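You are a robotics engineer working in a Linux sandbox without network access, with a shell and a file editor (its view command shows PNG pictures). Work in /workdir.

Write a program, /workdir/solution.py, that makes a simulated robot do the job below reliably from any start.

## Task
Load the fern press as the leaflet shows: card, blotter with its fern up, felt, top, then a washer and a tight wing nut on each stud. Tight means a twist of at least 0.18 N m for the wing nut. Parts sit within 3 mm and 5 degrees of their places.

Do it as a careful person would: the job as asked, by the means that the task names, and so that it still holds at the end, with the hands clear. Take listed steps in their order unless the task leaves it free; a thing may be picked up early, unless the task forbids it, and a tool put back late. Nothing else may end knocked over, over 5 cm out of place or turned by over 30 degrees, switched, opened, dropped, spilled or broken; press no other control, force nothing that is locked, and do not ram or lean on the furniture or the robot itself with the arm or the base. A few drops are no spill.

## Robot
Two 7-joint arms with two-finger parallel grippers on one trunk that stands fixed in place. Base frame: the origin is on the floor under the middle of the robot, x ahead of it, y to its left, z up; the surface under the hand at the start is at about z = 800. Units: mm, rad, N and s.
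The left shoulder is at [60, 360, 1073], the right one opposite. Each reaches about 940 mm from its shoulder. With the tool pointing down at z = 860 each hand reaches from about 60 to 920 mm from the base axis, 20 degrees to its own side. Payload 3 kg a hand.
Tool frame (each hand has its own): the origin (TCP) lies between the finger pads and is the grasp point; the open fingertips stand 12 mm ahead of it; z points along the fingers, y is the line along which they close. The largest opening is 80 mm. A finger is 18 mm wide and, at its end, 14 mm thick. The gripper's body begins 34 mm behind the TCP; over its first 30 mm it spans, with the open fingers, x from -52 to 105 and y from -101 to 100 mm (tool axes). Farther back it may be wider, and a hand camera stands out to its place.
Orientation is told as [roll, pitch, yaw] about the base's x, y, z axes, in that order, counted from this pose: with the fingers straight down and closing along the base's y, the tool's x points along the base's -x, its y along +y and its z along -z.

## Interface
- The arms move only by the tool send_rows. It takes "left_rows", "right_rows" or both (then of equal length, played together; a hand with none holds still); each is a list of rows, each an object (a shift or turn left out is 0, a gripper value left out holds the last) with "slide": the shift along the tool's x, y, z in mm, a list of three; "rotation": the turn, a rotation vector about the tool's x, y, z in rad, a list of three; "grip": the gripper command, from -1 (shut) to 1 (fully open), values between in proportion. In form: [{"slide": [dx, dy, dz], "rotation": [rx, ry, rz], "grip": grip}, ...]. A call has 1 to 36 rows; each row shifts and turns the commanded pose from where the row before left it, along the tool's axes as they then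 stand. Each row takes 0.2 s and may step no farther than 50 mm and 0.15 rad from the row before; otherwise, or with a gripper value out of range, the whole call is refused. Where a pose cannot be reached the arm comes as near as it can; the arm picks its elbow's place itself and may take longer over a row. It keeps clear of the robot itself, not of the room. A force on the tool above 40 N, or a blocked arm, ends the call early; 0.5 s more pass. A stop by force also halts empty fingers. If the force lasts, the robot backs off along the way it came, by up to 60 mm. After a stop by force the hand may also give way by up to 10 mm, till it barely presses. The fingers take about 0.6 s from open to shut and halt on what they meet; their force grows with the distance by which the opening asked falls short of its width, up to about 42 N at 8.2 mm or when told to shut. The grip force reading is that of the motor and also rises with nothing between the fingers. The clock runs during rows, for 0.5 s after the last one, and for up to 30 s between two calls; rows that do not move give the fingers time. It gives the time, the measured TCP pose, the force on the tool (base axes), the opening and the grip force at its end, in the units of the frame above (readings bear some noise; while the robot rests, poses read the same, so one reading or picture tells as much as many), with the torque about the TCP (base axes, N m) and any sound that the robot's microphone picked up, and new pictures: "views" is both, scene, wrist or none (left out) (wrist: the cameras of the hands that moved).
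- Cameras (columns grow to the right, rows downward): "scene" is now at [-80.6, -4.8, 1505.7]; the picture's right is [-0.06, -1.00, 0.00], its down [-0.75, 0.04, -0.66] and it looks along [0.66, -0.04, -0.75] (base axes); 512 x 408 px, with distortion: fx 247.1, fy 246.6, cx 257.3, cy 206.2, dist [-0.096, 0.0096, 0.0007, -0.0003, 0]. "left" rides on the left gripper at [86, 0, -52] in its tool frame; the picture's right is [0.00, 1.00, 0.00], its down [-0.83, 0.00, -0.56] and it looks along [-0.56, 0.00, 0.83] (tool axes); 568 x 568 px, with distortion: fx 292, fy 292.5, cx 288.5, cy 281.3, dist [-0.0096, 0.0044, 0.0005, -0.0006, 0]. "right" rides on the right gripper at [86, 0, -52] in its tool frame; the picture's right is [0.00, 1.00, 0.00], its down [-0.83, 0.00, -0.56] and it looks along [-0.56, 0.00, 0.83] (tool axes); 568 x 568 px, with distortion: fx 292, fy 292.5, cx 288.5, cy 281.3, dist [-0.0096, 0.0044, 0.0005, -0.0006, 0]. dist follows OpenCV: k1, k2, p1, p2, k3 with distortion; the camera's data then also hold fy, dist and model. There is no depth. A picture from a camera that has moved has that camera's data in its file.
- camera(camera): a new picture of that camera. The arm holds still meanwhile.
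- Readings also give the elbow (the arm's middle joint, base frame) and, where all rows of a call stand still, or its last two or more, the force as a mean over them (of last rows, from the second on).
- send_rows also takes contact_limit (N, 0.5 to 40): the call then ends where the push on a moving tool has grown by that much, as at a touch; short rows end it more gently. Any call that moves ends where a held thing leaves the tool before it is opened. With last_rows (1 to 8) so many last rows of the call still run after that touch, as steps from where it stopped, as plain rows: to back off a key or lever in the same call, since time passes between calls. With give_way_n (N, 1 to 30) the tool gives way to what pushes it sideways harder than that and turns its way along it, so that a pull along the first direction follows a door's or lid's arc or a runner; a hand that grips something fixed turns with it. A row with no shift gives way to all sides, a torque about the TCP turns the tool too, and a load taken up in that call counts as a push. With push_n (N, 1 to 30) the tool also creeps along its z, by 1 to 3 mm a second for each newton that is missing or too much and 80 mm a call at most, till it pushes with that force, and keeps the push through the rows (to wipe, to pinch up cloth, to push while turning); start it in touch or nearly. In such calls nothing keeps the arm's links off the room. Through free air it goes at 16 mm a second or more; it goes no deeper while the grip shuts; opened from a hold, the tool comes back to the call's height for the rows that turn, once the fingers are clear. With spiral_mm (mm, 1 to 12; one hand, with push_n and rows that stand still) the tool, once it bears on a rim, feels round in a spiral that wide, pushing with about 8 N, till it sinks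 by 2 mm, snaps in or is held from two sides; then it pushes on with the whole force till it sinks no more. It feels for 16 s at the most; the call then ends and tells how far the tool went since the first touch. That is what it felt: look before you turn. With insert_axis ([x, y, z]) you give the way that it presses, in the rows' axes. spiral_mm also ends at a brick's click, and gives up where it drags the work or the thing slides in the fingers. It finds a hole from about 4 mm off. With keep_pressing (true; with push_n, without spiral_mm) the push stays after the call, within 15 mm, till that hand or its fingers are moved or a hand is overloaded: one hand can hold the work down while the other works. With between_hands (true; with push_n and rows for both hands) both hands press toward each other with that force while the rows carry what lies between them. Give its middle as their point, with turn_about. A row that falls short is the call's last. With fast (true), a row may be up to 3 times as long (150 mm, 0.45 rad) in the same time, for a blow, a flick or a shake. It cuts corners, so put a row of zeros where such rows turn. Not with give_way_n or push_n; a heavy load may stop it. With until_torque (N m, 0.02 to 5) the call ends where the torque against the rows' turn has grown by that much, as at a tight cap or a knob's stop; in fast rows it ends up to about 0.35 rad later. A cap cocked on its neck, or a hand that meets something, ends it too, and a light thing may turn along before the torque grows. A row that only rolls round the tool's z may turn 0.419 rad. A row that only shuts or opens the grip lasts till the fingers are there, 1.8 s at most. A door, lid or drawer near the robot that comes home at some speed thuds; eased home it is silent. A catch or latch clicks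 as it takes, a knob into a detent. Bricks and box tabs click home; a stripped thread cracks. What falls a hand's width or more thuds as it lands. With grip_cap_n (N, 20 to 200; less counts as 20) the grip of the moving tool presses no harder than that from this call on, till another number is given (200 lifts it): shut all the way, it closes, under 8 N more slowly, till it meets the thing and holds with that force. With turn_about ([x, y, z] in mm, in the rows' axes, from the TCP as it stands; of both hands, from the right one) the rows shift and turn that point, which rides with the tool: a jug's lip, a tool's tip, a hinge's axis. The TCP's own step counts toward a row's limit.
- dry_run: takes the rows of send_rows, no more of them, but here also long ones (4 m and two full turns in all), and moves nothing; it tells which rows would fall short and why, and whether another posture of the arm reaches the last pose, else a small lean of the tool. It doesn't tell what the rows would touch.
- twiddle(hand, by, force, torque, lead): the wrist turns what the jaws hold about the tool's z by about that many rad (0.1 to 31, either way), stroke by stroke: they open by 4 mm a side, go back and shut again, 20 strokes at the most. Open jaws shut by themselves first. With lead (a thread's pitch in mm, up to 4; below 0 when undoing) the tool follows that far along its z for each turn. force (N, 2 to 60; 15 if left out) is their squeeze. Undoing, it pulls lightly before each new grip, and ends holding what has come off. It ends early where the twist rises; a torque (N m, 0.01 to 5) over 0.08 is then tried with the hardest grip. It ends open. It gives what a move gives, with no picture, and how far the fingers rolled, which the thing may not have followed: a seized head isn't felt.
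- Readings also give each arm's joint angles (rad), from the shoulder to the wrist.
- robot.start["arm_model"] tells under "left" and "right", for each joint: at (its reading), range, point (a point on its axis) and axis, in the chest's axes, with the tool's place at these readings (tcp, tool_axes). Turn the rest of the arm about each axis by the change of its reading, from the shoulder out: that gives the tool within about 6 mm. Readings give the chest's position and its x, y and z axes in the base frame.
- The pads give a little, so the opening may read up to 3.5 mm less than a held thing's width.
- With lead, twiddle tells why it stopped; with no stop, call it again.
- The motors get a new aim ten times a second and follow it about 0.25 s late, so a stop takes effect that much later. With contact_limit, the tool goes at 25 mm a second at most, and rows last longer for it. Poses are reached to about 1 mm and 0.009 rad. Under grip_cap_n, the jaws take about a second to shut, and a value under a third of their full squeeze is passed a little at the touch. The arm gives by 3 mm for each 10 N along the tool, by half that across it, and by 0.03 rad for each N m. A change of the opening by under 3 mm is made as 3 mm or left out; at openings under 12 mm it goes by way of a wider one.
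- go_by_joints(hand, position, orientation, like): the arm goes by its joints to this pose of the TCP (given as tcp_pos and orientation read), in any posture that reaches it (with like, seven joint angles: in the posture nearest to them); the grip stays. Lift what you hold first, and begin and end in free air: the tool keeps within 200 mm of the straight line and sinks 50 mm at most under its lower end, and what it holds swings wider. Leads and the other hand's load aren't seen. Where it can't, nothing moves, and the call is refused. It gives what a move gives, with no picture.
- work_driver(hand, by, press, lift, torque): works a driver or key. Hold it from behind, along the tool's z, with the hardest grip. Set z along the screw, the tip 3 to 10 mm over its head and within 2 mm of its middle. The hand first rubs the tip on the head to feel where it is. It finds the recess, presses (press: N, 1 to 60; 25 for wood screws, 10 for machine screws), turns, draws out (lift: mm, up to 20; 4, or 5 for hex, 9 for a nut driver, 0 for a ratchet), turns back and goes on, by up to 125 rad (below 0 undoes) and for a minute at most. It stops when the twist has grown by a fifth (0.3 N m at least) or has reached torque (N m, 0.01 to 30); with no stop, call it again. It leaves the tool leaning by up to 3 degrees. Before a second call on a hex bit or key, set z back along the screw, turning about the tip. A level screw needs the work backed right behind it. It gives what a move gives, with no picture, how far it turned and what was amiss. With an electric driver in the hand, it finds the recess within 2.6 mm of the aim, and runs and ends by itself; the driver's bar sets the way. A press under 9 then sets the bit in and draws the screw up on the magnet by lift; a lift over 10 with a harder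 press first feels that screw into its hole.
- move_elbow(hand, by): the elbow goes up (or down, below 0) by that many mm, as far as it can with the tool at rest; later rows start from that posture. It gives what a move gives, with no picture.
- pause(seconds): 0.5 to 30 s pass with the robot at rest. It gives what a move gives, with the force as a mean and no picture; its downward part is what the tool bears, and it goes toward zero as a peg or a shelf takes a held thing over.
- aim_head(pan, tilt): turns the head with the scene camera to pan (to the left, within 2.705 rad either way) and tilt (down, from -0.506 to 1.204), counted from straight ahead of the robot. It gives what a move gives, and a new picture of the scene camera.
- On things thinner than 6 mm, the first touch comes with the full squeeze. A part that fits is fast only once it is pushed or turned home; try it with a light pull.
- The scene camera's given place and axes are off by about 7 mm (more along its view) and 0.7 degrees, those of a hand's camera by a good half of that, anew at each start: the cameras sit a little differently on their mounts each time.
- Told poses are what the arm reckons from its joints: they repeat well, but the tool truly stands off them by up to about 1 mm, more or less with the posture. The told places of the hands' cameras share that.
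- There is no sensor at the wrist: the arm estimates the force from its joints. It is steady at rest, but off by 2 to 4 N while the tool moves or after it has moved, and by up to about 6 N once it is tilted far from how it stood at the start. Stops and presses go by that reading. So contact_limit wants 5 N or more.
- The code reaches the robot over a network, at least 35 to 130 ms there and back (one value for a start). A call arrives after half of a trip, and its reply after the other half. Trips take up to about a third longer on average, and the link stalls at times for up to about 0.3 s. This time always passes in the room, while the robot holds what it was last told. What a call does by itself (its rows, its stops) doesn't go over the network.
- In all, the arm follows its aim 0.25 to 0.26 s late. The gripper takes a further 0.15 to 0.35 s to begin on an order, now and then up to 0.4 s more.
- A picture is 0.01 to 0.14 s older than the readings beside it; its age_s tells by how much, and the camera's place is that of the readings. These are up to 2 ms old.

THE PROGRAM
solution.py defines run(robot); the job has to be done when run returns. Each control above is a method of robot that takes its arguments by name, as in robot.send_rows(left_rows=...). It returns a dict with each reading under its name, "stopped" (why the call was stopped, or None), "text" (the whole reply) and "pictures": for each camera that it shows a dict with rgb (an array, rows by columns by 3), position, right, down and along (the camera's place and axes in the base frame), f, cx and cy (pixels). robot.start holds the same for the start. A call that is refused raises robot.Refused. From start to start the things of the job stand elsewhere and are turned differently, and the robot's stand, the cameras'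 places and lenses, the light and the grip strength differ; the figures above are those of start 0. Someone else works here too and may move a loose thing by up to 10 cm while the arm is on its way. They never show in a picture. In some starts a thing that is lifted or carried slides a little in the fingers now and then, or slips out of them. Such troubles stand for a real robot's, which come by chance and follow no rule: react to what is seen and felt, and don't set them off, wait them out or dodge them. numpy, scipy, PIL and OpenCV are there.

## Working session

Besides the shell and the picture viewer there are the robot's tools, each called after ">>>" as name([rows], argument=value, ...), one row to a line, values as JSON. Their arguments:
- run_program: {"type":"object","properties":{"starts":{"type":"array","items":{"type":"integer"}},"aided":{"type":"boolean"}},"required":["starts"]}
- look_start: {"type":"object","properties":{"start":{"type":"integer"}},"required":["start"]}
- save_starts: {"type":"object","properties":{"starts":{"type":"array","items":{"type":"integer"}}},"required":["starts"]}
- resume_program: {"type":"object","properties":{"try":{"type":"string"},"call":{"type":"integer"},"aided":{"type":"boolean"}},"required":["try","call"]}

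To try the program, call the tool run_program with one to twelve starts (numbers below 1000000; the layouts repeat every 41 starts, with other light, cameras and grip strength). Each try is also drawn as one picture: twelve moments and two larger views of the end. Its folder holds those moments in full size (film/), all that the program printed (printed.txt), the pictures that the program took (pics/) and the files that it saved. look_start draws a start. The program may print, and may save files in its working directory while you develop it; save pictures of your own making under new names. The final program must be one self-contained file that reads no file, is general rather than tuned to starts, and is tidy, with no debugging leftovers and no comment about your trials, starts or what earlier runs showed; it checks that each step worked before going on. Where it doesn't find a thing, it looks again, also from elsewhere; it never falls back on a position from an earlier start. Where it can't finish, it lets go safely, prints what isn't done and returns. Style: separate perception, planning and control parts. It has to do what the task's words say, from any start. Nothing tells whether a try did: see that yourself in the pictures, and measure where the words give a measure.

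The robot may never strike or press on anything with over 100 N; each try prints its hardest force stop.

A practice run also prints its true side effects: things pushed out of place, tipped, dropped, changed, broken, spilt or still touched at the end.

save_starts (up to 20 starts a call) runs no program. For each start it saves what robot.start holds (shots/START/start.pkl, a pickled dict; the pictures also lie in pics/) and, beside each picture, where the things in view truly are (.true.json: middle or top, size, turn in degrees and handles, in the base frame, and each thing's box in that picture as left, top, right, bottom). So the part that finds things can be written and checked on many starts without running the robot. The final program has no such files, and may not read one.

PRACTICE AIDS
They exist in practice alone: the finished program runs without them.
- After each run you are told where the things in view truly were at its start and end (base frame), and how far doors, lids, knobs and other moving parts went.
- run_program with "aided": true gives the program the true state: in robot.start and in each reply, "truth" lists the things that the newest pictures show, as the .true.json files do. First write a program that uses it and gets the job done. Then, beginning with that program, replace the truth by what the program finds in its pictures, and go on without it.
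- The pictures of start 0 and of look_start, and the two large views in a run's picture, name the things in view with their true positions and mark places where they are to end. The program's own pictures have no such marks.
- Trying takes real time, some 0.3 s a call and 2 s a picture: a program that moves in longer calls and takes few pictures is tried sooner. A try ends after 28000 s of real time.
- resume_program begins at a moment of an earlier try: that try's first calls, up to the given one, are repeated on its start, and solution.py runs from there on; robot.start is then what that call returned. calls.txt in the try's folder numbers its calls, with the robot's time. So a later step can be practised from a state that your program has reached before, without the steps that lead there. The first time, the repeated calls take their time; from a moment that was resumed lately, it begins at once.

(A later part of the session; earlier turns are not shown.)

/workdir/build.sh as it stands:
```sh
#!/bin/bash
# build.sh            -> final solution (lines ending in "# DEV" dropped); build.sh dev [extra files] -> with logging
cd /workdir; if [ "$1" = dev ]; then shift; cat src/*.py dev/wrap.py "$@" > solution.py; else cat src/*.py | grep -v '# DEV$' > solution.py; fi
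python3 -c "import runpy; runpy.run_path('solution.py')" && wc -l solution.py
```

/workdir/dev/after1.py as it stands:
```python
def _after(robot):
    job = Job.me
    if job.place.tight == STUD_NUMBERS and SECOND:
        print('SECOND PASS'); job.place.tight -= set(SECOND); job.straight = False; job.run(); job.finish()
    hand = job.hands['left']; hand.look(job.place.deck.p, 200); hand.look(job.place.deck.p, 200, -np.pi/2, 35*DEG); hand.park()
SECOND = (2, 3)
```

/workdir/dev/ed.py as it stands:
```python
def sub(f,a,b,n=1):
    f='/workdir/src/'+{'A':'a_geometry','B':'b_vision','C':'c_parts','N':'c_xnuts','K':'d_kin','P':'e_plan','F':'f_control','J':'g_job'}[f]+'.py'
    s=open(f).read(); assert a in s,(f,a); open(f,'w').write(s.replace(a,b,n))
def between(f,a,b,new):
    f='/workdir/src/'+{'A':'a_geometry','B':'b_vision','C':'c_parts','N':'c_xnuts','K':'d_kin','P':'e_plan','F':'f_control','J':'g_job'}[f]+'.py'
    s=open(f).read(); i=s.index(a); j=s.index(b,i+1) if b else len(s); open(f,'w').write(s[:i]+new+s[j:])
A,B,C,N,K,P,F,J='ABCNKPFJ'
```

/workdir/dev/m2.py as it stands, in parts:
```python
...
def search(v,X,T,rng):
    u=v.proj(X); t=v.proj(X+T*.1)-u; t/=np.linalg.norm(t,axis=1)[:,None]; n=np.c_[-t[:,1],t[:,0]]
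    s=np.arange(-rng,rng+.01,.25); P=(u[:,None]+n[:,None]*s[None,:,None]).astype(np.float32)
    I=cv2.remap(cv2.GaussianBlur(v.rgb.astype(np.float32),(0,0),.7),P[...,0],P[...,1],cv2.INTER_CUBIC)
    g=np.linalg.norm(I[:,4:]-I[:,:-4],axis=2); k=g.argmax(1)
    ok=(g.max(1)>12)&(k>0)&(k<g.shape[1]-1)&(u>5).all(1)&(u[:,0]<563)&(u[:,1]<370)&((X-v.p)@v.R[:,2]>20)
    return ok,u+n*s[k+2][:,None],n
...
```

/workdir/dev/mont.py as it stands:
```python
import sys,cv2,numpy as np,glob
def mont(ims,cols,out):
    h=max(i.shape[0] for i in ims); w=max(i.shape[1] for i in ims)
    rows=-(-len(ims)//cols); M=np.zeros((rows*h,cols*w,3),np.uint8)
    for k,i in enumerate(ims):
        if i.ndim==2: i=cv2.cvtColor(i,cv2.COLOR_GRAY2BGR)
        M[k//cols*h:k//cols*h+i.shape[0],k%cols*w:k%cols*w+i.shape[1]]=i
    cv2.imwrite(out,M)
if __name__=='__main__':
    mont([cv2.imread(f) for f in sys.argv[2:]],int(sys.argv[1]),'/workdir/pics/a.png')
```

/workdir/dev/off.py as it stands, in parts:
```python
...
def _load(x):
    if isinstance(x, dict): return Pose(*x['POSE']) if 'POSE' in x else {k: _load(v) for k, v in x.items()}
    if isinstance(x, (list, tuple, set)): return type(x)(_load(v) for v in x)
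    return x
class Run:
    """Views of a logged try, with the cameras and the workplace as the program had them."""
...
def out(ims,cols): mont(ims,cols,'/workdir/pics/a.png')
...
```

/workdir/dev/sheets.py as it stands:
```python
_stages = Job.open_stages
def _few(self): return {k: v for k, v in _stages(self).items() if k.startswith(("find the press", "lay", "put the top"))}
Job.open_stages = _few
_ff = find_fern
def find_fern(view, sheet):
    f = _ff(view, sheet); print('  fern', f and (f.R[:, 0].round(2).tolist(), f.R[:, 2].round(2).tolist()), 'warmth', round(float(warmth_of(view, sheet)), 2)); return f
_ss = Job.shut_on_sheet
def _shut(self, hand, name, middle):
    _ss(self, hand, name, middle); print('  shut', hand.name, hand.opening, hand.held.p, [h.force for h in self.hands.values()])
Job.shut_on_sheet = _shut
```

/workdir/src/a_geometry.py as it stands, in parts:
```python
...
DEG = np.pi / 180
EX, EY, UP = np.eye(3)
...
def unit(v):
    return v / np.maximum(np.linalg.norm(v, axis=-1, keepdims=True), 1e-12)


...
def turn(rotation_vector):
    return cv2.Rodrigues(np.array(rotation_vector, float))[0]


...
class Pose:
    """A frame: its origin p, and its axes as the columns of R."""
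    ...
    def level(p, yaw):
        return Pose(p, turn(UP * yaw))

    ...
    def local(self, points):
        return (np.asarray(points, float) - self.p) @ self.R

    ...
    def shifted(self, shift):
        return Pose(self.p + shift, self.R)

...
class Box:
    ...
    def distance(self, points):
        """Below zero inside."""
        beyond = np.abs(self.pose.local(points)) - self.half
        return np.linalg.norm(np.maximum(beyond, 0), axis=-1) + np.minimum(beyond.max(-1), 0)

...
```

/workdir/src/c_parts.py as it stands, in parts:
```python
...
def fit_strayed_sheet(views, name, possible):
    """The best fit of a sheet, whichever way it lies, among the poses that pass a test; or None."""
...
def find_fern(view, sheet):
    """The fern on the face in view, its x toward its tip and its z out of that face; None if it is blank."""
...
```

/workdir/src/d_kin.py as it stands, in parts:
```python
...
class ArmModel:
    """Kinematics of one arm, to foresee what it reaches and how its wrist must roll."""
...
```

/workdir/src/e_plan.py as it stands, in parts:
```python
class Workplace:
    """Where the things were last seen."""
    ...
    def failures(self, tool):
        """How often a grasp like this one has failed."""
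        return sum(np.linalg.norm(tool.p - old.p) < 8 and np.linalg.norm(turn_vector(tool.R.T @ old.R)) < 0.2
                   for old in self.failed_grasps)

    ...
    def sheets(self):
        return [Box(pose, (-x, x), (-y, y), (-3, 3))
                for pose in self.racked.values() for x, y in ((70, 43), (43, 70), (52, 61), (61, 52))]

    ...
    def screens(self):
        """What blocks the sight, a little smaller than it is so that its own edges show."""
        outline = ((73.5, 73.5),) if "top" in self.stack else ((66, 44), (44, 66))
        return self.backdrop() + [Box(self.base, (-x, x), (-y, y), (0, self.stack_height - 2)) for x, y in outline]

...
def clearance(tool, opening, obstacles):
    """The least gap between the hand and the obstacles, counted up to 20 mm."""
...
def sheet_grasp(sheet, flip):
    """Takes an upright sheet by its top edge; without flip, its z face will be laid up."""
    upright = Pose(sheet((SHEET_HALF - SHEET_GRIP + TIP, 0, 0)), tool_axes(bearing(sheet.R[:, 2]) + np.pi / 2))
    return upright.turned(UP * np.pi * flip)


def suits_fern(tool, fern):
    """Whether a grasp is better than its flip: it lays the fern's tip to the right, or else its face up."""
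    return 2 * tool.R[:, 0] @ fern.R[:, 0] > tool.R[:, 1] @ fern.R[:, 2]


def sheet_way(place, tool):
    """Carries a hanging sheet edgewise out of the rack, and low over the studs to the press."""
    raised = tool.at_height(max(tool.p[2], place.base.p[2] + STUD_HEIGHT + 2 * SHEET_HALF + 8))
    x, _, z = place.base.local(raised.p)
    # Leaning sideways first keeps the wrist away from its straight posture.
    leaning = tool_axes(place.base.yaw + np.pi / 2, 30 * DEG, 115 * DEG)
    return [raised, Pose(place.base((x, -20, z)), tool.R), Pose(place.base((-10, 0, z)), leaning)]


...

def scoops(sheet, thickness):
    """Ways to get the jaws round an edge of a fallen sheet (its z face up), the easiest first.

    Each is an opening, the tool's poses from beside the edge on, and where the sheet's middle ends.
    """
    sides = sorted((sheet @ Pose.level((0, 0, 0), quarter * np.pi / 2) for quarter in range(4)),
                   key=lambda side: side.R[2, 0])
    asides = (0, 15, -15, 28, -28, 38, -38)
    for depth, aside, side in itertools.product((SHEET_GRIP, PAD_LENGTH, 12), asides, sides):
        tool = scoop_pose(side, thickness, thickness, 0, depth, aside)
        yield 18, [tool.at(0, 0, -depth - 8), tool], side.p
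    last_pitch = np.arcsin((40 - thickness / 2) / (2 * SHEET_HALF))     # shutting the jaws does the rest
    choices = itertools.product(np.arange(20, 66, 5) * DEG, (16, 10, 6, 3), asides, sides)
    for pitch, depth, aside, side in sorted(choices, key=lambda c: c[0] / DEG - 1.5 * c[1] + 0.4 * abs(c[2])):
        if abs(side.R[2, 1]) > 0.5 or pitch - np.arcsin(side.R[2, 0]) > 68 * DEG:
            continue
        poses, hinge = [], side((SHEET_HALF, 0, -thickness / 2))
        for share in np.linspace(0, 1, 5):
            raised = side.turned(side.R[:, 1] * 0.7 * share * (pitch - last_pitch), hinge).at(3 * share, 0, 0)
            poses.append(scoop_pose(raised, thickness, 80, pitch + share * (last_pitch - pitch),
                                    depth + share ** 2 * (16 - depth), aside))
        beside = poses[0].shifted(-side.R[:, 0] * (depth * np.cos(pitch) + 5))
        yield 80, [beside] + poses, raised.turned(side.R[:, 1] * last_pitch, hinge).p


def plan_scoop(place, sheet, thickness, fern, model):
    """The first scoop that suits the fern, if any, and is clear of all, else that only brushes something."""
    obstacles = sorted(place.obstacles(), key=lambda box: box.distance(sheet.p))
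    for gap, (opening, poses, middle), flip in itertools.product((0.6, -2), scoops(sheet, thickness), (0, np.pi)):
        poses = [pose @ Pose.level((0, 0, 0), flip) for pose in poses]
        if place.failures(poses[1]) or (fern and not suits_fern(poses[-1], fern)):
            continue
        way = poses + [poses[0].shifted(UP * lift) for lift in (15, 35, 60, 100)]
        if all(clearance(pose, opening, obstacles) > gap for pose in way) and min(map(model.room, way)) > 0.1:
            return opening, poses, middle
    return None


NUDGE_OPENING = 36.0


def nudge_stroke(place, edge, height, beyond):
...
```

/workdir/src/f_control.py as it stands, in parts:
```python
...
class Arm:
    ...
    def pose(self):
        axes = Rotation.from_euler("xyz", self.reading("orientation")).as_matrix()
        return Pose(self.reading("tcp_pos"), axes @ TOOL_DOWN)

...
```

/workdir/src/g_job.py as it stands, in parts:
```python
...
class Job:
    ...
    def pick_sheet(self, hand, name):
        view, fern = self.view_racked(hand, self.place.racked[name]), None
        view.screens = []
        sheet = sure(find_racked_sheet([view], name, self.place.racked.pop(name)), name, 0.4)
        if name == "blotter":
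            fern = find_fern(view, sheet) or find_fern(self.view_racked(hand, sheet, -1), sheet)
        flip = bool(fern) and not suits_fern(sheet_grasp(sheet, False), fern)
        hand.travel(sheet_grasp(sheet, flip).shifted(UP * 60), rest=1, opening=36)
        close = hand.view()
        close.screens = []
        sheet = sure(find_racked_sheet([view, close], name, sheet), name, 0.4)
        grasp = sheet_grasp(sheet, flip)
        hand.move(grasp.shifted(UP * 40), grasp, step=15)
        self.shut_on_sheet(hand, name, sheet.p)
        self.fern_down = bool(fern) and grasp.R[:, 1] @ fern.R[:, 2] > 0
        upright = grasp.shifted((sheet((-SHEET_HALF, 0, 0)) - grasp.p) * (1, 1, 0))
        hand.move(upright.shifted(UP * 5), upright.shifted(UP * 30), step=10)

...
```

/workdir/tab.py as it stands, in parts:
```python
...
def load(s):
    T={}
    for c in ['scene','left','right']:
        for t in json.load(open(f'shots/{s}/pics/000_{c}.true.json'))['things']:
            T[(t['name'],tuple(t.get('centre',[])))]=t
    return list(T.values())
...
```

View /workdir/runs/039_start1231/film.png

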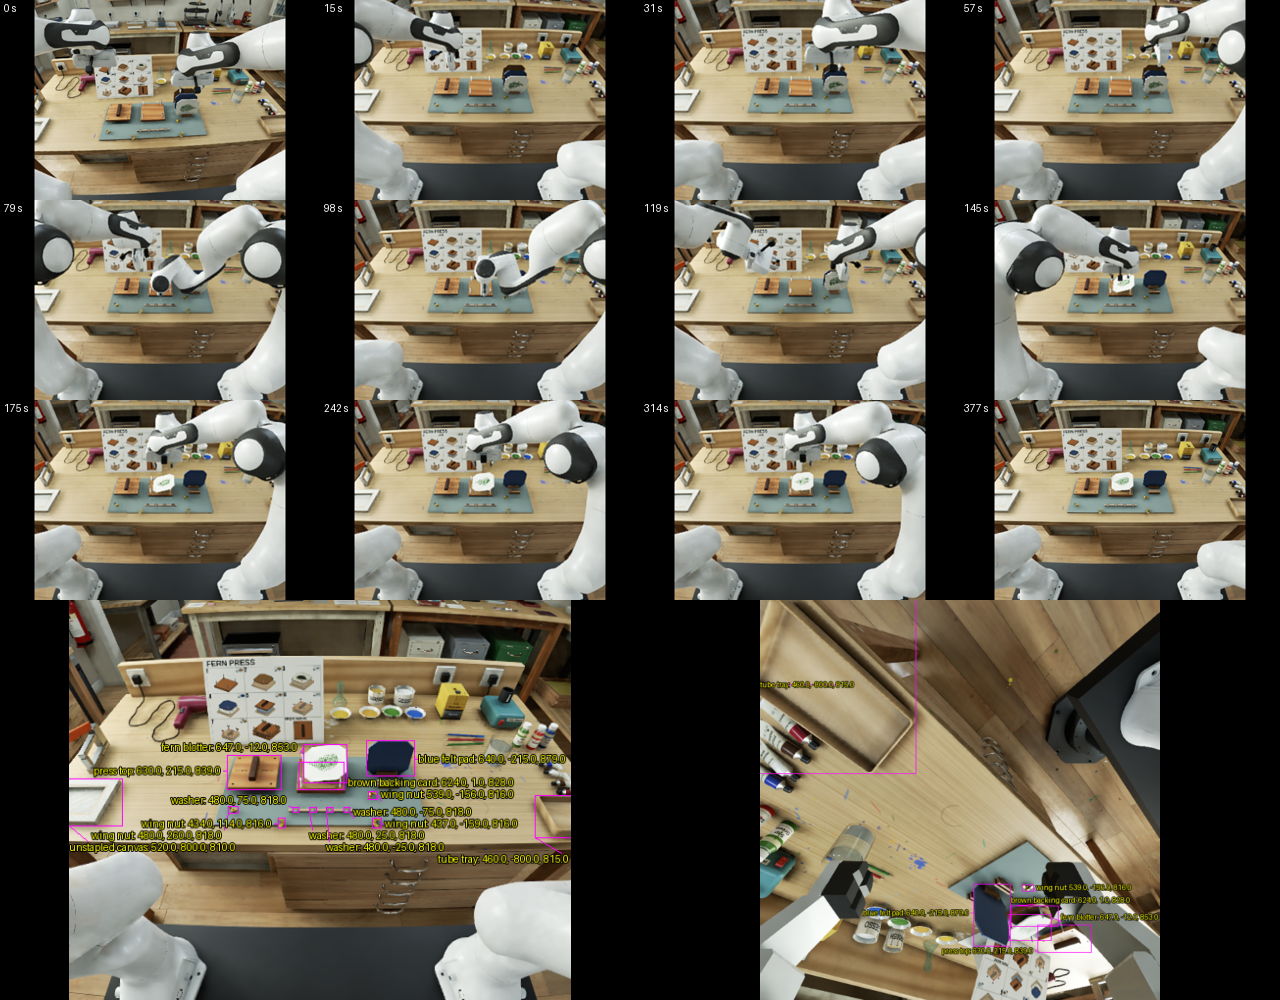

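```bash
cd /workdir; sed -n '/shut right/,$p' runs/039_start1234/out.txt | sed -n '8,26p' | cut -c1-170; echo; grep -h -B3 -A1 " scoop " runs/03[089]*/out.txt | grep "strayed\|scoop\|shut\|Setback" | cut -c1-130 | awk '/strayed/{l=$0;next}{if(l)print l; l=""; print}' | cut -d' ' -f4- | tail -50
cat > dev/s7.py <<'EOF'
from off import *
import re
cases=[]
for f in sorted(glob.glob('/workdir/runs/03[89]*/out.txt')):
    lines=open(f).read().split('\n')
    for k,l in enumerate(lines):
        if ' scoop ' in l:
            i=int(re.search(r'\[(\d+)\] strayed',lines[k-2]).group(1)); r=Run(f.split('/')[3])
            place=r.place(i); views=[r[j] for j in range(i,i-6,-1)]
            for v in views: v.screens=place.screens()+place.sheets()
            b=fit_strayed_sheet(views,'blotter',place.may_be_strayed_sheet)
            sheet=b.pose@Pose(R=turn(EX*np.pi*(b.pose.R[2,2]<0)))
            view=max(views,key=lambda v:abs(unit(sheet.local(v.pose.p))[2])); fern=find_fern(view,sheet)
            cases.append((r.name,i,r.L[i]['place'],(sheet.p,sheet.R),fern and (fern.p,fern.R)))
pickle.dump(cases,open('/workdir/dev/scoopcases.pkl','wb')); print(len(cases))
EOF
time python3 dev/s7.py 2>&1 | tail -3; cat src/d_kin.py
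```

```text
103s r133 #56   [17] blotter 0.88 [ 635.9 -213.9  880.2] yaw 164.8 tilt 90.1
103s r133 #56   fern ([-0.0, -0.99, 0.15], [-1.0, 0.0, -0.0]) warmth 0.08
106s r137 #58   [18] blotter 0.94 [ 635.8 -214.   880.7] yaw -148.3 tilt 90.2
110s r140 #60   shut right 4.0 [-0.2 -0.  52.3] [array([-1.7,  1. ,  0.2]), array([-0.5, -1.8,  1.4])]
111s r143 #62    !! lay_sheet<load_sheet ['stopped in row 1 (right hand): the held thing left the tool; the commanded pose is now the measured one']
111s r143 #62 Setback while trying to lay the blotter: stopped in row 1 (right hand): the held thing left the tool; the commanded pose is now the measured one
114s r146 #64   [19] press base 0.91 [675.1   1.  810.5] yaw 0.2 tilt 0.0
115s r148 #66   [20] press base 0.90 [675.2   0.8 810.4] yaw 0.1 tilt 0.0
122s r160 #72 [23] strayed 0.84 [   1.9 -212.8   69.8] tilt 93
132s r181 #78 [26] strayed 0.77 [   1.9 -212.8   70. ] tilt 93
132s r181 #78   fern None warmth -0.02
132s r181 #78 scoop 18 tool in sheet [ -0. -52.   0.] slope 87
155s r198 #83   shut right 4.0 [ 0.1  0.  51.4] [array([-1.3, -1.3,  1. ]), array([ 0.8, -2. ,  0.9])]
167s r220 #89   [28] held blotter 0.85 [682.9   1.6 923.9] yaw -0.1 tilt 33.4
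167s r220 #89   fern None warmth -0.06
167s r220 #89   [28] press base 0.78 [674.9   1.  809.2] yaw 0.1 tilt 0.0
175s r232 #91 Setback while trying to lay the blotter: the fern is on the underside
182s r244 #94   [29] offered blotter 0.84 [664.3   1.5 984.6] yaw -89.5 tilt 90.0
187s r254 #97   shut left 4.0 [ 0.8  0.  51.5] [array([-1.2, -0.2,  1. ]), array([-0.9, -1.7, -2. ])]

[67] strayed [  79.8 -187.    22.7] tilt 180
scoop 80 (False, True) tool in sheet [ -0.  -30.4   4.2] slope 74
Setback while trying to lay the felt: the fingers missed the felt
[75] strayed [  71.9 -190.5   22.6] tilt 180
scoop 80 (False, True) tool in sheet [-30.4  22.    4.2] slope 74
Setback while trying to lay the felt: the fingers missed the felt
[83] strayed [  64.  -193.    22.7] tilt 180
scoop 80 (False, True) tool in sheet [ -0.  -43.7  27.2] slope 44
[41] strayed [  79.7 -138.4   65. ] tilt 114
scoop 80 (False, True) tool in sheet [-0.  45.4 29.8] slope 13
Setback while trying to lay the card: the fingers missed the card
[42] strayed 0.85 [35.1 96.1 86.6] tilt 90
scoop 18 tool in sheet [ -0. -52.  -0.] slope 34
  shut right 4.1 [-0.   0.  51.7] [array([-0.7,  1.2,  1.3]), array([-1.1,  0. ,  1.4])]
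[29] strayed 0.91 [ 26.9 -21.3  44.5] tilt 164
scoop 80 tool in sheet [-52.6   0.   34.2] slope 31
  shut right 3.1 [ 0.3 -0.  61.1] [array([0. , 0.5, 0.2]), array([ 2.7, -2.4, -0.1])]
[26] strayed 0.82 [   9.  -212.9   69.4] tilt 85
scoop 18 tool in sheet [ 0. 52.  0.] slope 85
  shut right 3.9 [ 0.2 -0.  51.8] [array([ 0.3,  0.4, -1. ]), array([ 0.8, -1.1,  1.6])]
[28] strayed 0.91 [-27.4 111.6  43. ] tilt 145
scoop 80 tool in sheet [52.6  0.  34.2] slope 55
  shut right 4.0 [ 0.4  0.  62.2] [array([-0.4,  0.1, -0.5]), array([5.2, 0.7, 2.1])]
[27] strayed 0.92 [  4.5 -31.4  48.6] tilt 159
scoop 80 tool in sheet [43.8 -0.  28.5] slope 32
  shut right 3.2 [ 0.2 -0.  60.1] [array([-0.8, -1.5, -0.8]), array([-4.1, -0.1, -2.2])]
[35] strayed 0.88 [-35.7 -10.8  46.2] tilt 143
scoop 18 tool in sheet [ 70. -28.   0.] slope 37
  shut right 3.2 [27.6  0.  69.8] [array([-0.9,  0.1, -1.1]), array([ 2.2,  1.9, -0.6])]
[42] strayed 0.89 [34.  99.3 86.7] tilt 90
scoop 18 tool in sheet [ 0. 52.  0.] slope 38
  shut right 4.0 [ 0.2 -0.  52.5] [array([ 0.7, -2.1,  0.4]), array([-0.9,  1.6, -1.1])]
[28] strayed 0.82 [-63.3  40.2  37.2] tilt 154
scoop 80 tool in sheet [  0.  -52.6  34.2] slope 45
  shut right 3.6 [ 0.9 -0.  60.9] [array([-3.5, -1.3,  1.1]), array([ 1.2, -2. ,  0.8])]
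[27] strayed 0.93 [ 48.3 -18.6  46.8] tilt 160
scoop 80 tool in sheet [ 0.  38.9 23.5] slope 41
Setback while trying to lay the blotter: the fingers missed the blotter
[35] strayed 0.86 [ 62.4 -15.7  44.2] tilt 165
scoop 80 tool in sheet [ 28.  -45.1  30.6] slope 38
Setback while trying to lay the blotter: the fingers missed the blotter
[43] strayed 0.92 [ 67.5 -12.   44.2] tilt 164
scoop 80 tool in sheet [ 28.  -42.4  28.3] slope 43
Setback while trying to lay the blotter: the fingers came down on something
[26] strayed 0.77 [   1.9 -212.8   70. ] tilt 93
scoop 18 tool in sheet [ -0. -52.   0.] slope 87
  shut right 4.0 [ 0.1  0.  51.4] [array([-1.3, -1.3,  1. ]), array([ 0.8, -2. ,  0.9])]
[28] strayed 0.90 [-30.7 113.   41.5] tilt 150
scoop 80 tool in sheet [52.6 -0.  34.2] slope 49
  shut right 4.0 [ 0.2 -0.  60.5] [array([ 0.1, -0.2, -0.1]), array([ 1.6,  1.9, -0.7])]
13


# =============================================================================
# Planning
# =============================================================================

class ArmModel:
    """Kinematics of one arm, to foresee what it reaches and how its wrist must roll."""

    def __init__(self, start, name):
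        model = start["arm_model"][name]
        chest = Pose(start["chest position"], np.transpose(start["chest axes"]))
        self.rest = np.array(model["at"])
        self.low, self.high = np.transpose(model["range"])
        self.points = chest(model["point"])
        self.axes = unit(np.array(model["axis"]) @ chest.R.T)
        self.tool = chest @ Pose(model["tcp"], np.transpose(model["tool_axes"]))
        self.shoulder = self.points[0]
        self.other_shoulder = chest(np.multiply(model["point"][0], (1, -1, 1)))
        self.sense = np.sign(self.axes[0][2])       # of the first joint about the vertical

    def forward(self, joints):
        """The tool's pose and the Jacobian (m and rad) at these joint angles."""
        R, p = np.eye(3), np.zeros(3)
        points, axes = [], []
        for point, axis, angle in zip(self.points, self.axes, joints - self.rest):
            points.append(R @ point + p)
            axes.append(R @ axis)
            R = R @ turn(axis * angle)
            p = points[-1] - R @ point
        tool = Pose(p, R) @ self.tool
        return tool, np.vstack([np.cross(axes, tool.p - points).T / 1000, np.transpose(axes)])

    def solve(self, pose):
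        """Elbow-up joint angles for a pose, and the room (rad) left to the nearest limit."""
        side = bearing(pose.p - self.shoulder)
        roll = self.sense * (side - swing_and_yaw(pose.R)[1])
        joints = vec(self.sense * side, 0, 0, 2.2, 0, 0.9, roll)
        for _ in range(40):
            tool, jacobian = self.forward(joints)
            error = np.r_[(pose.p - tool.p) / 1000, turn_vector(pose.R @ tool.R.T)]
            if np.abs(error).max() < 5e-4:
                break
            inverse = jacobian.T @ np.linalg.inv(jacobian @ jacobian.T + 2e-4 * np.eye(6))
            inward = np.clip(joints, self.low + 0.35, self.high - 0.35) - joints
            inward[6] = 0
            step = inverse @ error + 0.5 * (inward - inverse @ jacobian @ inward)
            joints = joints + step / max(1, np.abs(step).max() / 0.35)
        else:
            return joints, -1.0
        middle = (self.low[6] + self.high[6]) / 2
        joints[6] = middle + wrap(joints[6] - middle)
        stretch = joints[3] - 0.6                   # the elbow is straight near 0.47
        apart = flat_distance(pose(hand_points(40)).T, self.other_shoulder).min()
        return joints, min(np.min(joints - self.low), np.min(self.high - joints), stretch, (apart - 122) / 300)

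    def room(self, pose):
        return self.solve(pose)[1]

    def roll_offset(self, pose):
        """How far the pose's yaw is from the one that has the last joint in mid range."""
        return self.sense * ((self.low[6] + self.high[6]) / 2 - self.solve(pose)[0][6])

    def unwound_yaw(self, pose, roll=None):
        """The pose's yaw, counted so that the last joint stays within its range."""
        roll = self.solve(pose)[0][6] if roll is None else roll
        expected = bearing(pose.p - self.shoulder) - self.sense * roll
        return expected + wrap(swing_and_yaw(pose.R)[1] - expected)
real	2m50.603s
user	2m49.668s
sys	0m0.581s
```

```bash
cd /workdir; cat > dev/s8.py <<'EOF'
from off import *
from off import _load
model=ArmModel(pickle.load(open('/workdir/shots/0/start.pkl','rb')),'right')
for name,i,pl,sh,fe in pickle.load(open('/workdir/dev/scoopcases.pkl','rb')):
    place=Workplace(Pose()); place.__dict__.update(_load(pl)); place.failed_grasps=[]; sheet=Pose(*sh); fern=fe and Pose(*fe)
    t=time.time(); s=plan_scoop(place,sheet,4,fern,model)
    if s is None: print(name,i,None); continue
    tool=s[1][1]; end=s[1][-1]
    print(name[1:],i,s[0],sheet.local(tool.p).round(0),'dir',tool.R[:,2].round(1),'roll %.0f'%(np.arcsin(tool.R[2,0])/DEG),
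          fern and 'tip %.1f up %.1f'%(end.R[:,0]@fern.R[:,0],-end.R[:,1]@fern.R[:,2]),'%.1fs'%(time.time()-t))
EOF
python3 dev/s8.py; cat > dev/e8.py <<'EOF'
from ed import *
between(P,'def suits_fern','def sheet_way','''def fern_merit(tool, fern):
    """How a grasp would lay the fern: over 1.5 with its tip to the right, under -1.5 to the left; best face up."""
    return 3 * tool.R[:, 0] @ fern.R[:, 0] - tool.R[:, 1] @ fern.R[:, 2] if fern else 0.0


''')
sub(J,"flip = bool(fern) and not suits_fern(sheet_grasp(sheet, False), fern)","flip = fern_merit(sheet_grasp(sheet, False), fern) < 0")
sub(P,"""    for pitch, depth, aside, side in sorted(choices, key=lambda c: c[0] / DEG - 1.5 * c[1] + 0.4 * abs(c[2])):
""","""    for pitch, depth, aside, side in sorted(choices, key=lambda choice: scoop_cost(*choice)):
""")
sub(P,'def scoops(sheet','''def scoop_cost(pitch, depth, aside, side):
    """A steep or shallow finger, one off centre or one under a sloping edge tends to push the sheet away."""
    return pitch / DEG - 1.5 * depth + 0.4 * abs(aside) + 80 * abs(side.R[2, 1])


def scoops(sheet''')
between(P,'def plan_scoop','NUDGE_OPENING =','''def plan_scoop(place, sheet, thickness, fern, model):
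    """The first scoop that is clear of all and suits the fern, else one that only brushes something."""
    obstacles = sorted(place.obstacles(), key=lambda box: box.distance(sheet.p))
    demands = ((0.6, -1.5), (-2, -np.inf))
    for (gap, merit), (opening, poses, middle) in itertools.product(demands, scoops(sheet, thickness)):
        flips = [[pose @ Pose.level((0, 0, 0), flip) for pose in poses] for flip in (0, np.pi)]
        for poses in sorted(flips, key=lambda poses: -fern_merit(poses[-1], fern)):
            if place.failures(poses[1]) or fern_merit(poses[-1], fern) < merit:
                continue
            way = poses + [poses[0].shifted(UP * lift) for lift in (15, 35, 60, 100)]
            if all(clearance(pose, opening, obstacles) > gap for pose in way) and min(map(model.room, way)) > 0.1:
                return opening, poses, middle
    return None


''')
EOF
python3 dev/e8.py; echo; python3 dev/s8.py
```

```text
38_start1230 42 18 [ -0. -52.  -0.] dir [-0.   0.8 -0.6] roll 56 tip 0.1 up 1.0 0.1s
38_start1231 29 80 [-53.   0.  34.] dir [ 0.8 -0.2 -0.5] roll -11 tip 1.0 up -0.9 0.4s
38_start1232 26 18 [ 0. 52.  0.] dir [-0.1 -0.  -1. ] roll 0 tip 1.0 up -1.0 0.1s
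38_start1235 28 80 [53.  0. 34.] dir [-0.5  0.2 -0.8] roll 0 tip 1.0 up -0.9 0.2s
38_start1237 27 80 [44. -0. 28.] dir [ 0.8 -0.4 -0.5] roll -21 tip 1.0 up -0.9 0.9s
38_start1237 35 18 [ 70. -28.   0.] dir [-0.8 -0.1 -0.6] roll -3 tip 1.0 up 1.0 0.4s
38_start1239 42 18 [ 0. 52.  0.] dir [ 0.   0.8 -0.6] roll 52 tip -0.0 up 1.0 0.1s
38_start1243 28 80 [  0. -53.  34.] dir [-0.7  0.2 -0.7] roll -7 tip 1.0 up -0.9 0.4s
39_start1231 27 80 [ 0. 39. 23.] dir [ 0.7 -0.2 -0.7] roll -20 tip 1.0 up -0.8 0.8s
39_start1231 35 80 [ 28. -45.  31.] dir [ 0.8 -0.2 -0.6] roll -11 tip 1.0 up -0.8 6.7s
39_start1231 43 80 [ 28. -42.  28.] dir [ 0.7 -0.2 -0.7] roll -11 tip 1.0 up -0.7 4.3s
39_start1234 26 18 [ -0. -52.  -0.] dir [ 0.  0. -1.] roll -0 None 0.1s
39_start1235 28 80 [53. -0. 34.] dir [-0.6  0.1 -0.8] roll 6 tip 1.0 up -0.9 0.4s

38_start1230 42 18 [ -0. -52.  -0.] dir [-0.   0.8 -0.6] roll 56 tip 0.1 up 1.0 0.1s
38_start1231 29 80 [-53.   0.  34.] dir [ 0.8 -0.2 -0.5] roll -11 tip 1.0 up -0.9 0.4s
38_start1232 26 18 [ 0. 52.  0.] dir [-0.1 -0.  -1. ] roll 0 tip 1.0 up -1.0 0.1s
38_start1235 28 80 [53.  0. 34.] dir [-0.5  0.2 -0.8] roll 0 tip 1.0 up -0.9 0.3s
38_start1237 27 80 [ 0. 53. 34.] dir [ 0.1  0.7 -0.7] roll 0 tip 0.1 up -0.9 0.4s
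38_start1237 35 18 [ 70. -28.   0.] dir [-0.8 -0.1 -0.6] roll -3 tip 1.0 up 1.0 0.4s
38_start1239 42 18 [ 0. 52.  0.] dir [ 0.   0.8 -0.6] roll 52 tip -0.0 up 1.0 0.1s
38_start1243 28 80 [  0. -53.  34.] dir [-0.7  0.2 -0.7] roll -7 tip 1.0 up -0.9 0.4s
39_start1231 27 80 [-47.  28.  31.] dir [ 0.   0.6 -0.8] roll -0 tip 0.1 up -0.9 0.7s
39_start1231 35 80 [ 44. -38.  28.] dir [ 0.1  0.7 -0.7] roll -11 tip 0.1 up -0.9 1.1s
39_start1231 43 80 [ 41. -38.  26.] dir [ 0.2  0.4 -0.9] roll -11 tip 0.1 up -0.7 2.6s
39_start1234 26 18 [ -0. -52.  -0.] dir [ 0.  0. -1.] roll -0 None 0.1s
39_start1235 28 80 [53. -0. 34.] dir [-0.6  0.1 -0.8] roll 6 tip 1.0 up -0.9 0.4s
```

```bash
cd /workdir; grep -n "suits_fern" src/*.py; ./build.sh dev dev/after1.py dev/sheets.py dev/faults.py; cp -r src bak/src_040
```

```text
2480 solution.py
```

>>> run_program(starts=[1231,1237,1243])

```text
start 1231: the program ran to its end; ended at 323 s after 160 calls; force stops 0; side effects: none; picture: runs/040_start1231/film.png
truly, at the start (base frame, mm): brown backing card middle [695.0, -215.0, 879.0], turned -90.0 degrees; fern blotter middle [585.0, -215.0, 879.0], turned -90.0 degrees; blue felt pad middle [640.0, -215.0, 879.0], turned -90.0 degrees; press top middle [630.0, 215.0, 839.0], turned -90.0 degrees; washer middle [480.0, 75.0, 818.0], turned -90.0 degrees; washer middle [480.0, 25.0, 818.0], turned -90.0 degrees; washer middle [480.0, -25.0, 818.0], turned -90.0 degrees; washer middle [480.0, -75.0, 818.0], turned -90.0 degrees; wing nut middle [480.0, 260.0, 818.0], turned -120.0 degrees; wing nut middle [434.0, 114.0, 816.0], turned -172.0 degrees; wing nut middle [437.0, -159.0, 816.0], turned -24.0 degrees; wing nut middle [539.0, -156.0, 816.0], turned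 -47.0 degrees; fern press board middle [580.0, 0.0, 814.0], turned -90.0 degrees; press base middle [625.0, 0.0, 838.0], turned -90.0 degrees; fern press leaflet middle [904.0, 202.0, 933.0], turned -89.0 degrees
truly, at the end (base frame, mm): brown backing card middle [625.0, -1.0, 828.0], turned 91.0 degrees; fern blotter middle [625.0, -1.0, 832.0], turned -179.0 degrees; blue felt pad middle [640.0, -215.0, 879.0], turned -90.0 degrees; press top middle [630.0, 215.0, 839.0], turned -90.0 degrees; washer middle [480.0, 75.0, 818.0], turned -90.0 degrees; washer middle [480.0, 25.0, 818.0], turned -90.0 degrees; washer middle [480.0, -25.0, 818.0], turned -90.0 degrees; washer middle [480.0, -75.0, 818.0], turned -90.0 degrees; wing nut middle [480.0, 260.0, 818.0], turned -120.0 degrees; wing nut middle [434.0, 114.0, 816.0], turned -172.0 degrees; wing nut middle [437.0, -159.0, 816.0], turned -24.0 degrees; wing nut middle [539.0, -156.0, 816.0], turned -47.0 degrees; tube tray middle [460.0, -800.0, 815.0], turned 90.0 degrees; unstapled canvas middle [520.0, 800.0, 810.0], turned 90.0 degrees

start 1237: the program ran to its end; ended at 326 s after 172 calls; force stops 0; side effects: none; picture: runs/040_start1237/film.png
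truly, at the start (base frame, mm): brown backing card middle [645.0, -265.0, 879.0], turned -90.0 degrees; fern blotter middle [535.0, -265.0, 879.0], turned -90.0 degrees; blue felt pad middle [590.0, -265.0, 879.0], turned -90.0 degrees; press top middle [580.0, 165.0, 839.0], turned -90.0 degrees; washer middle [430.0, 25.0, 818.0], turned -90.0 degrees; washer middle [430.0, -25.0, 818.0], turned -90.0 degrees; washer middle [430.0, -75.0, 818.0], turned -90.0 degrees; washer middle [430.0, -125.0, 818.0], turned -90.0 degrees; wing nut middle [430.0, 210.0, 818.0], turned -120.0 degrees; wing nut middle [468.0, 80.0, 816.0], turned -82.0 degrees; wing nut middle [456.0, -188.0, 816.0], turned -46.0 degrees; fern press leaflet middle [862.0, 147.0, 933.0], turned -91.0 degrees; press base middle [575.0, -50.0, 838.0], turned -90.0 degrees; fern press board middle [530.0, -50.0, 814.0], turned -90.0 degrees; hair dryer switch middle [918.0, 512.0, 851.0], turned to -12.0 degrees (shut -12.0, open 12.0)
truly, at the end (base frame, mm): brown backing card middle [575.0, -50.0, 828.0], turned 90.0 degrees; fern blotter middle [575.0, -50.0, 832.0], turned -180.0 degrees; blue felt pad middle [590.0, -265.0, 879.0], turned -90.0 degrees; press top middle [580.0, 165.0, 839.0], turned -90.0 degrees; washer middle [430.0, 25.0, 818.0], turned -90.0 degrees; washer middle [430.0, -25.0, 818.0], turned -90.0 degrees; washer middle [430.0, -75.0, 818.0], turned -90.0 degrees; washer middle [430.0, -125.0, 818.0], turned -90.0 degrees; wing nut middle [430.0, 210.0, 818.0], turned -120.0 degrees; wing nut middle [468.0, 80.0, 816.0], turned -82.0 degrees; wing nut middle [456.0, -188.0, 816.0], turned -46.0 degrees; wing nut middle [693.0, -324.0, 806.0], turned 46.0 degrees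; unstapled canvas middle [470.0, 750.0, 810.0], turned 90.0 degrees; tube tray middle [410.0, -850.0, 815.0], turned 90.0 degrees; staple gun lever middle [675.0, 777.0, 937.0], turned to -0.0 degrees (shut 0.0, open 22.0); rinsing jar middle [670.0, -670.0, 850.0], turned 90.0 degrees
truly, parts that move: hair dryer switch turns from -12 (shut) to 12 (open) degrees: -12 at the start, -12 to -12 on the way, -12 at the end; staple gun lever turns from 0 (shut) to 22 (open) degrees: -0 at the start, -0 to -0 on the way, -0 at the end

start 1243: the program ran to its end; ended at 347 s after 167 calls; force stops 0; side effects: none; picture: runs/040_start1243/film.png
truly, at the start (base frame, mm): brown backing card middle [695.0, -265.0, 879.0], turned -90.0 degrees; fern blotter middle [585.0, -265.0, 879.0], turned -90.0 degrees; blue felt pad middle [640.0, -265.0, 879.0], turned -90.0 degrees; press top middle [630.0, 165.0, 839.0], turned -90.0 degrees; washer middle [480.0, 25.0, 818.0], turned -90.0 degrees; washer middle [480.0, -25.0, 818.0], turned -90.0 degrees; washer middle [480.0, -75.0, 818.0], turned -90.0 degrees; washer middle [480.0, -125.0, 818.0], turned -90.0 degrees; wing nut middle [563.0, 53.0, 816.0], turned 163.0 degrees; wing nut middle [440.0, -31.0, 816.0], turned -34.0 degrees; wing nut middle [446.0, -302.0, 816.0], turned -44.0 degrees; wing nut middle [529.0, -278.0, 816.0], turned -158.0 degrees; fern press leaflet middle [886.0, 145.0, 933.0], turned -88.0 degrees; press base middle [625.0, -50.0, 838.0], turned -90.0 degrees; fern press board middle [580.0, -50.0, 814.0], turned -90.0 degrees; rinsing jar middle [720.0, -670.0, 850.0], turned 90.0 degrees
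truly, at the end (base frame, mm): brown backing card middle [626.0, -49.0, 828.0], turned 90.0 degrees; fern blotter middle [626.0, -50.0, 832.0], turned -90.0 degrees; blue felt pad middle [640.0, -265.0, 879.0], turned -90.0 degrees; press top middle [630.0, 165.0, 839.0], turned -90.0 degrees; washer middle [479.0, 25.0, 818.0], turned -90.0 degrees; washer middle [485.0, -26.0, 818.0], turned -90.0 degrees; washer middle [480.0, -75.0, 818.0], turned -90.0 degrees; washer middle [480.0, -125.0, 818.0], turned -90.0 degrees; wing nut middle [563.0, 53.0, 816.0], turned 163.0 degrees; wing nut middle [440.0, -31.0, 816.0], turned -34.0 degrees; wing nut middle [446.0, -302.0, 816.0], turned -44.0 degrees; wing nut middle [529.0, -278.0, 816.0], turned -158.0 degrees; unstapled canvas middle [520.0, 750.0, 810.0], turned 90.0 degrees; tube tray middle [460.0, -850.0, 815.0], turned 90.0 degrees
```

```bash
cd /workdir; ./build.sh; cp solution.py bak/final_041.py; awk 'length>120{print FILENAME": "FNR}' solution.py; python3 - <<'EOF'
import ast,re,collections
s=open('solution.py').read(); t=ast.parse(s)
words=collections.Counter(re.findall(r'[A-Za-z_]\w*',s))
names=set()
for n in ast.walk(t):
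    if isinstance(n,(ast.FunctionDef,ast.ClassDef)): names.add(n.name)
    if isinstance(n,ast.Name) and isinstance(n.ctx,ast.Store): names.add(n.id)
    if isinstance(n,ast.Attribute) and isinstance(n.ctx,ast.Store): names.add(n.attr)
    if isinstance(n,(ast.Import,ast.ImportFrom)): names|={a.asname or a.name for a in n.names}
print('used once:',[n for n in names if words[n]<2])
EOF
grep -n "print(\|open(\|DEV\|trial\|start [0-9]\|truth" solution.py; python3 -m pyflakes solution.py 2>&1 | head; sed -n 1,22p solution.py
```

```text
2374 solution.py
used once: ['__call__', '__matmul__']
1742:                print(f"Setback while trying to {what}: {setback}")
1763:        print(f"Not done: {left}." if left else "The press is loaded and its nuts are tight.")
1765:            print("Not done: the fern's tip does not point to the right, as it does in the leaflet.")
python3.13: No module named pyflakes
"""Load the fern press: card, blotter, felt, top, four washers, four wing nuts.

The file has five parts: geometry, perception, planning, control and the job.
Lengths are in mm, angles in rad, all in the robot's base frame unless said.
"""
import contextlib
import functools
import itertools

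import cv2
import numpy as np
from scipy import ndimage
from scipy.optimize import least_squares
from scipy.spatial.transform import Rotation

# =============================================================================
# Geometry
# =============================================================================

DEG = np.pi / 180
EX, EY, UP = np.eye(3)
TOOL_DOWN = np.diag([-1.0, 1.0, -1.0])      # tool axes with the fingers straight down
```

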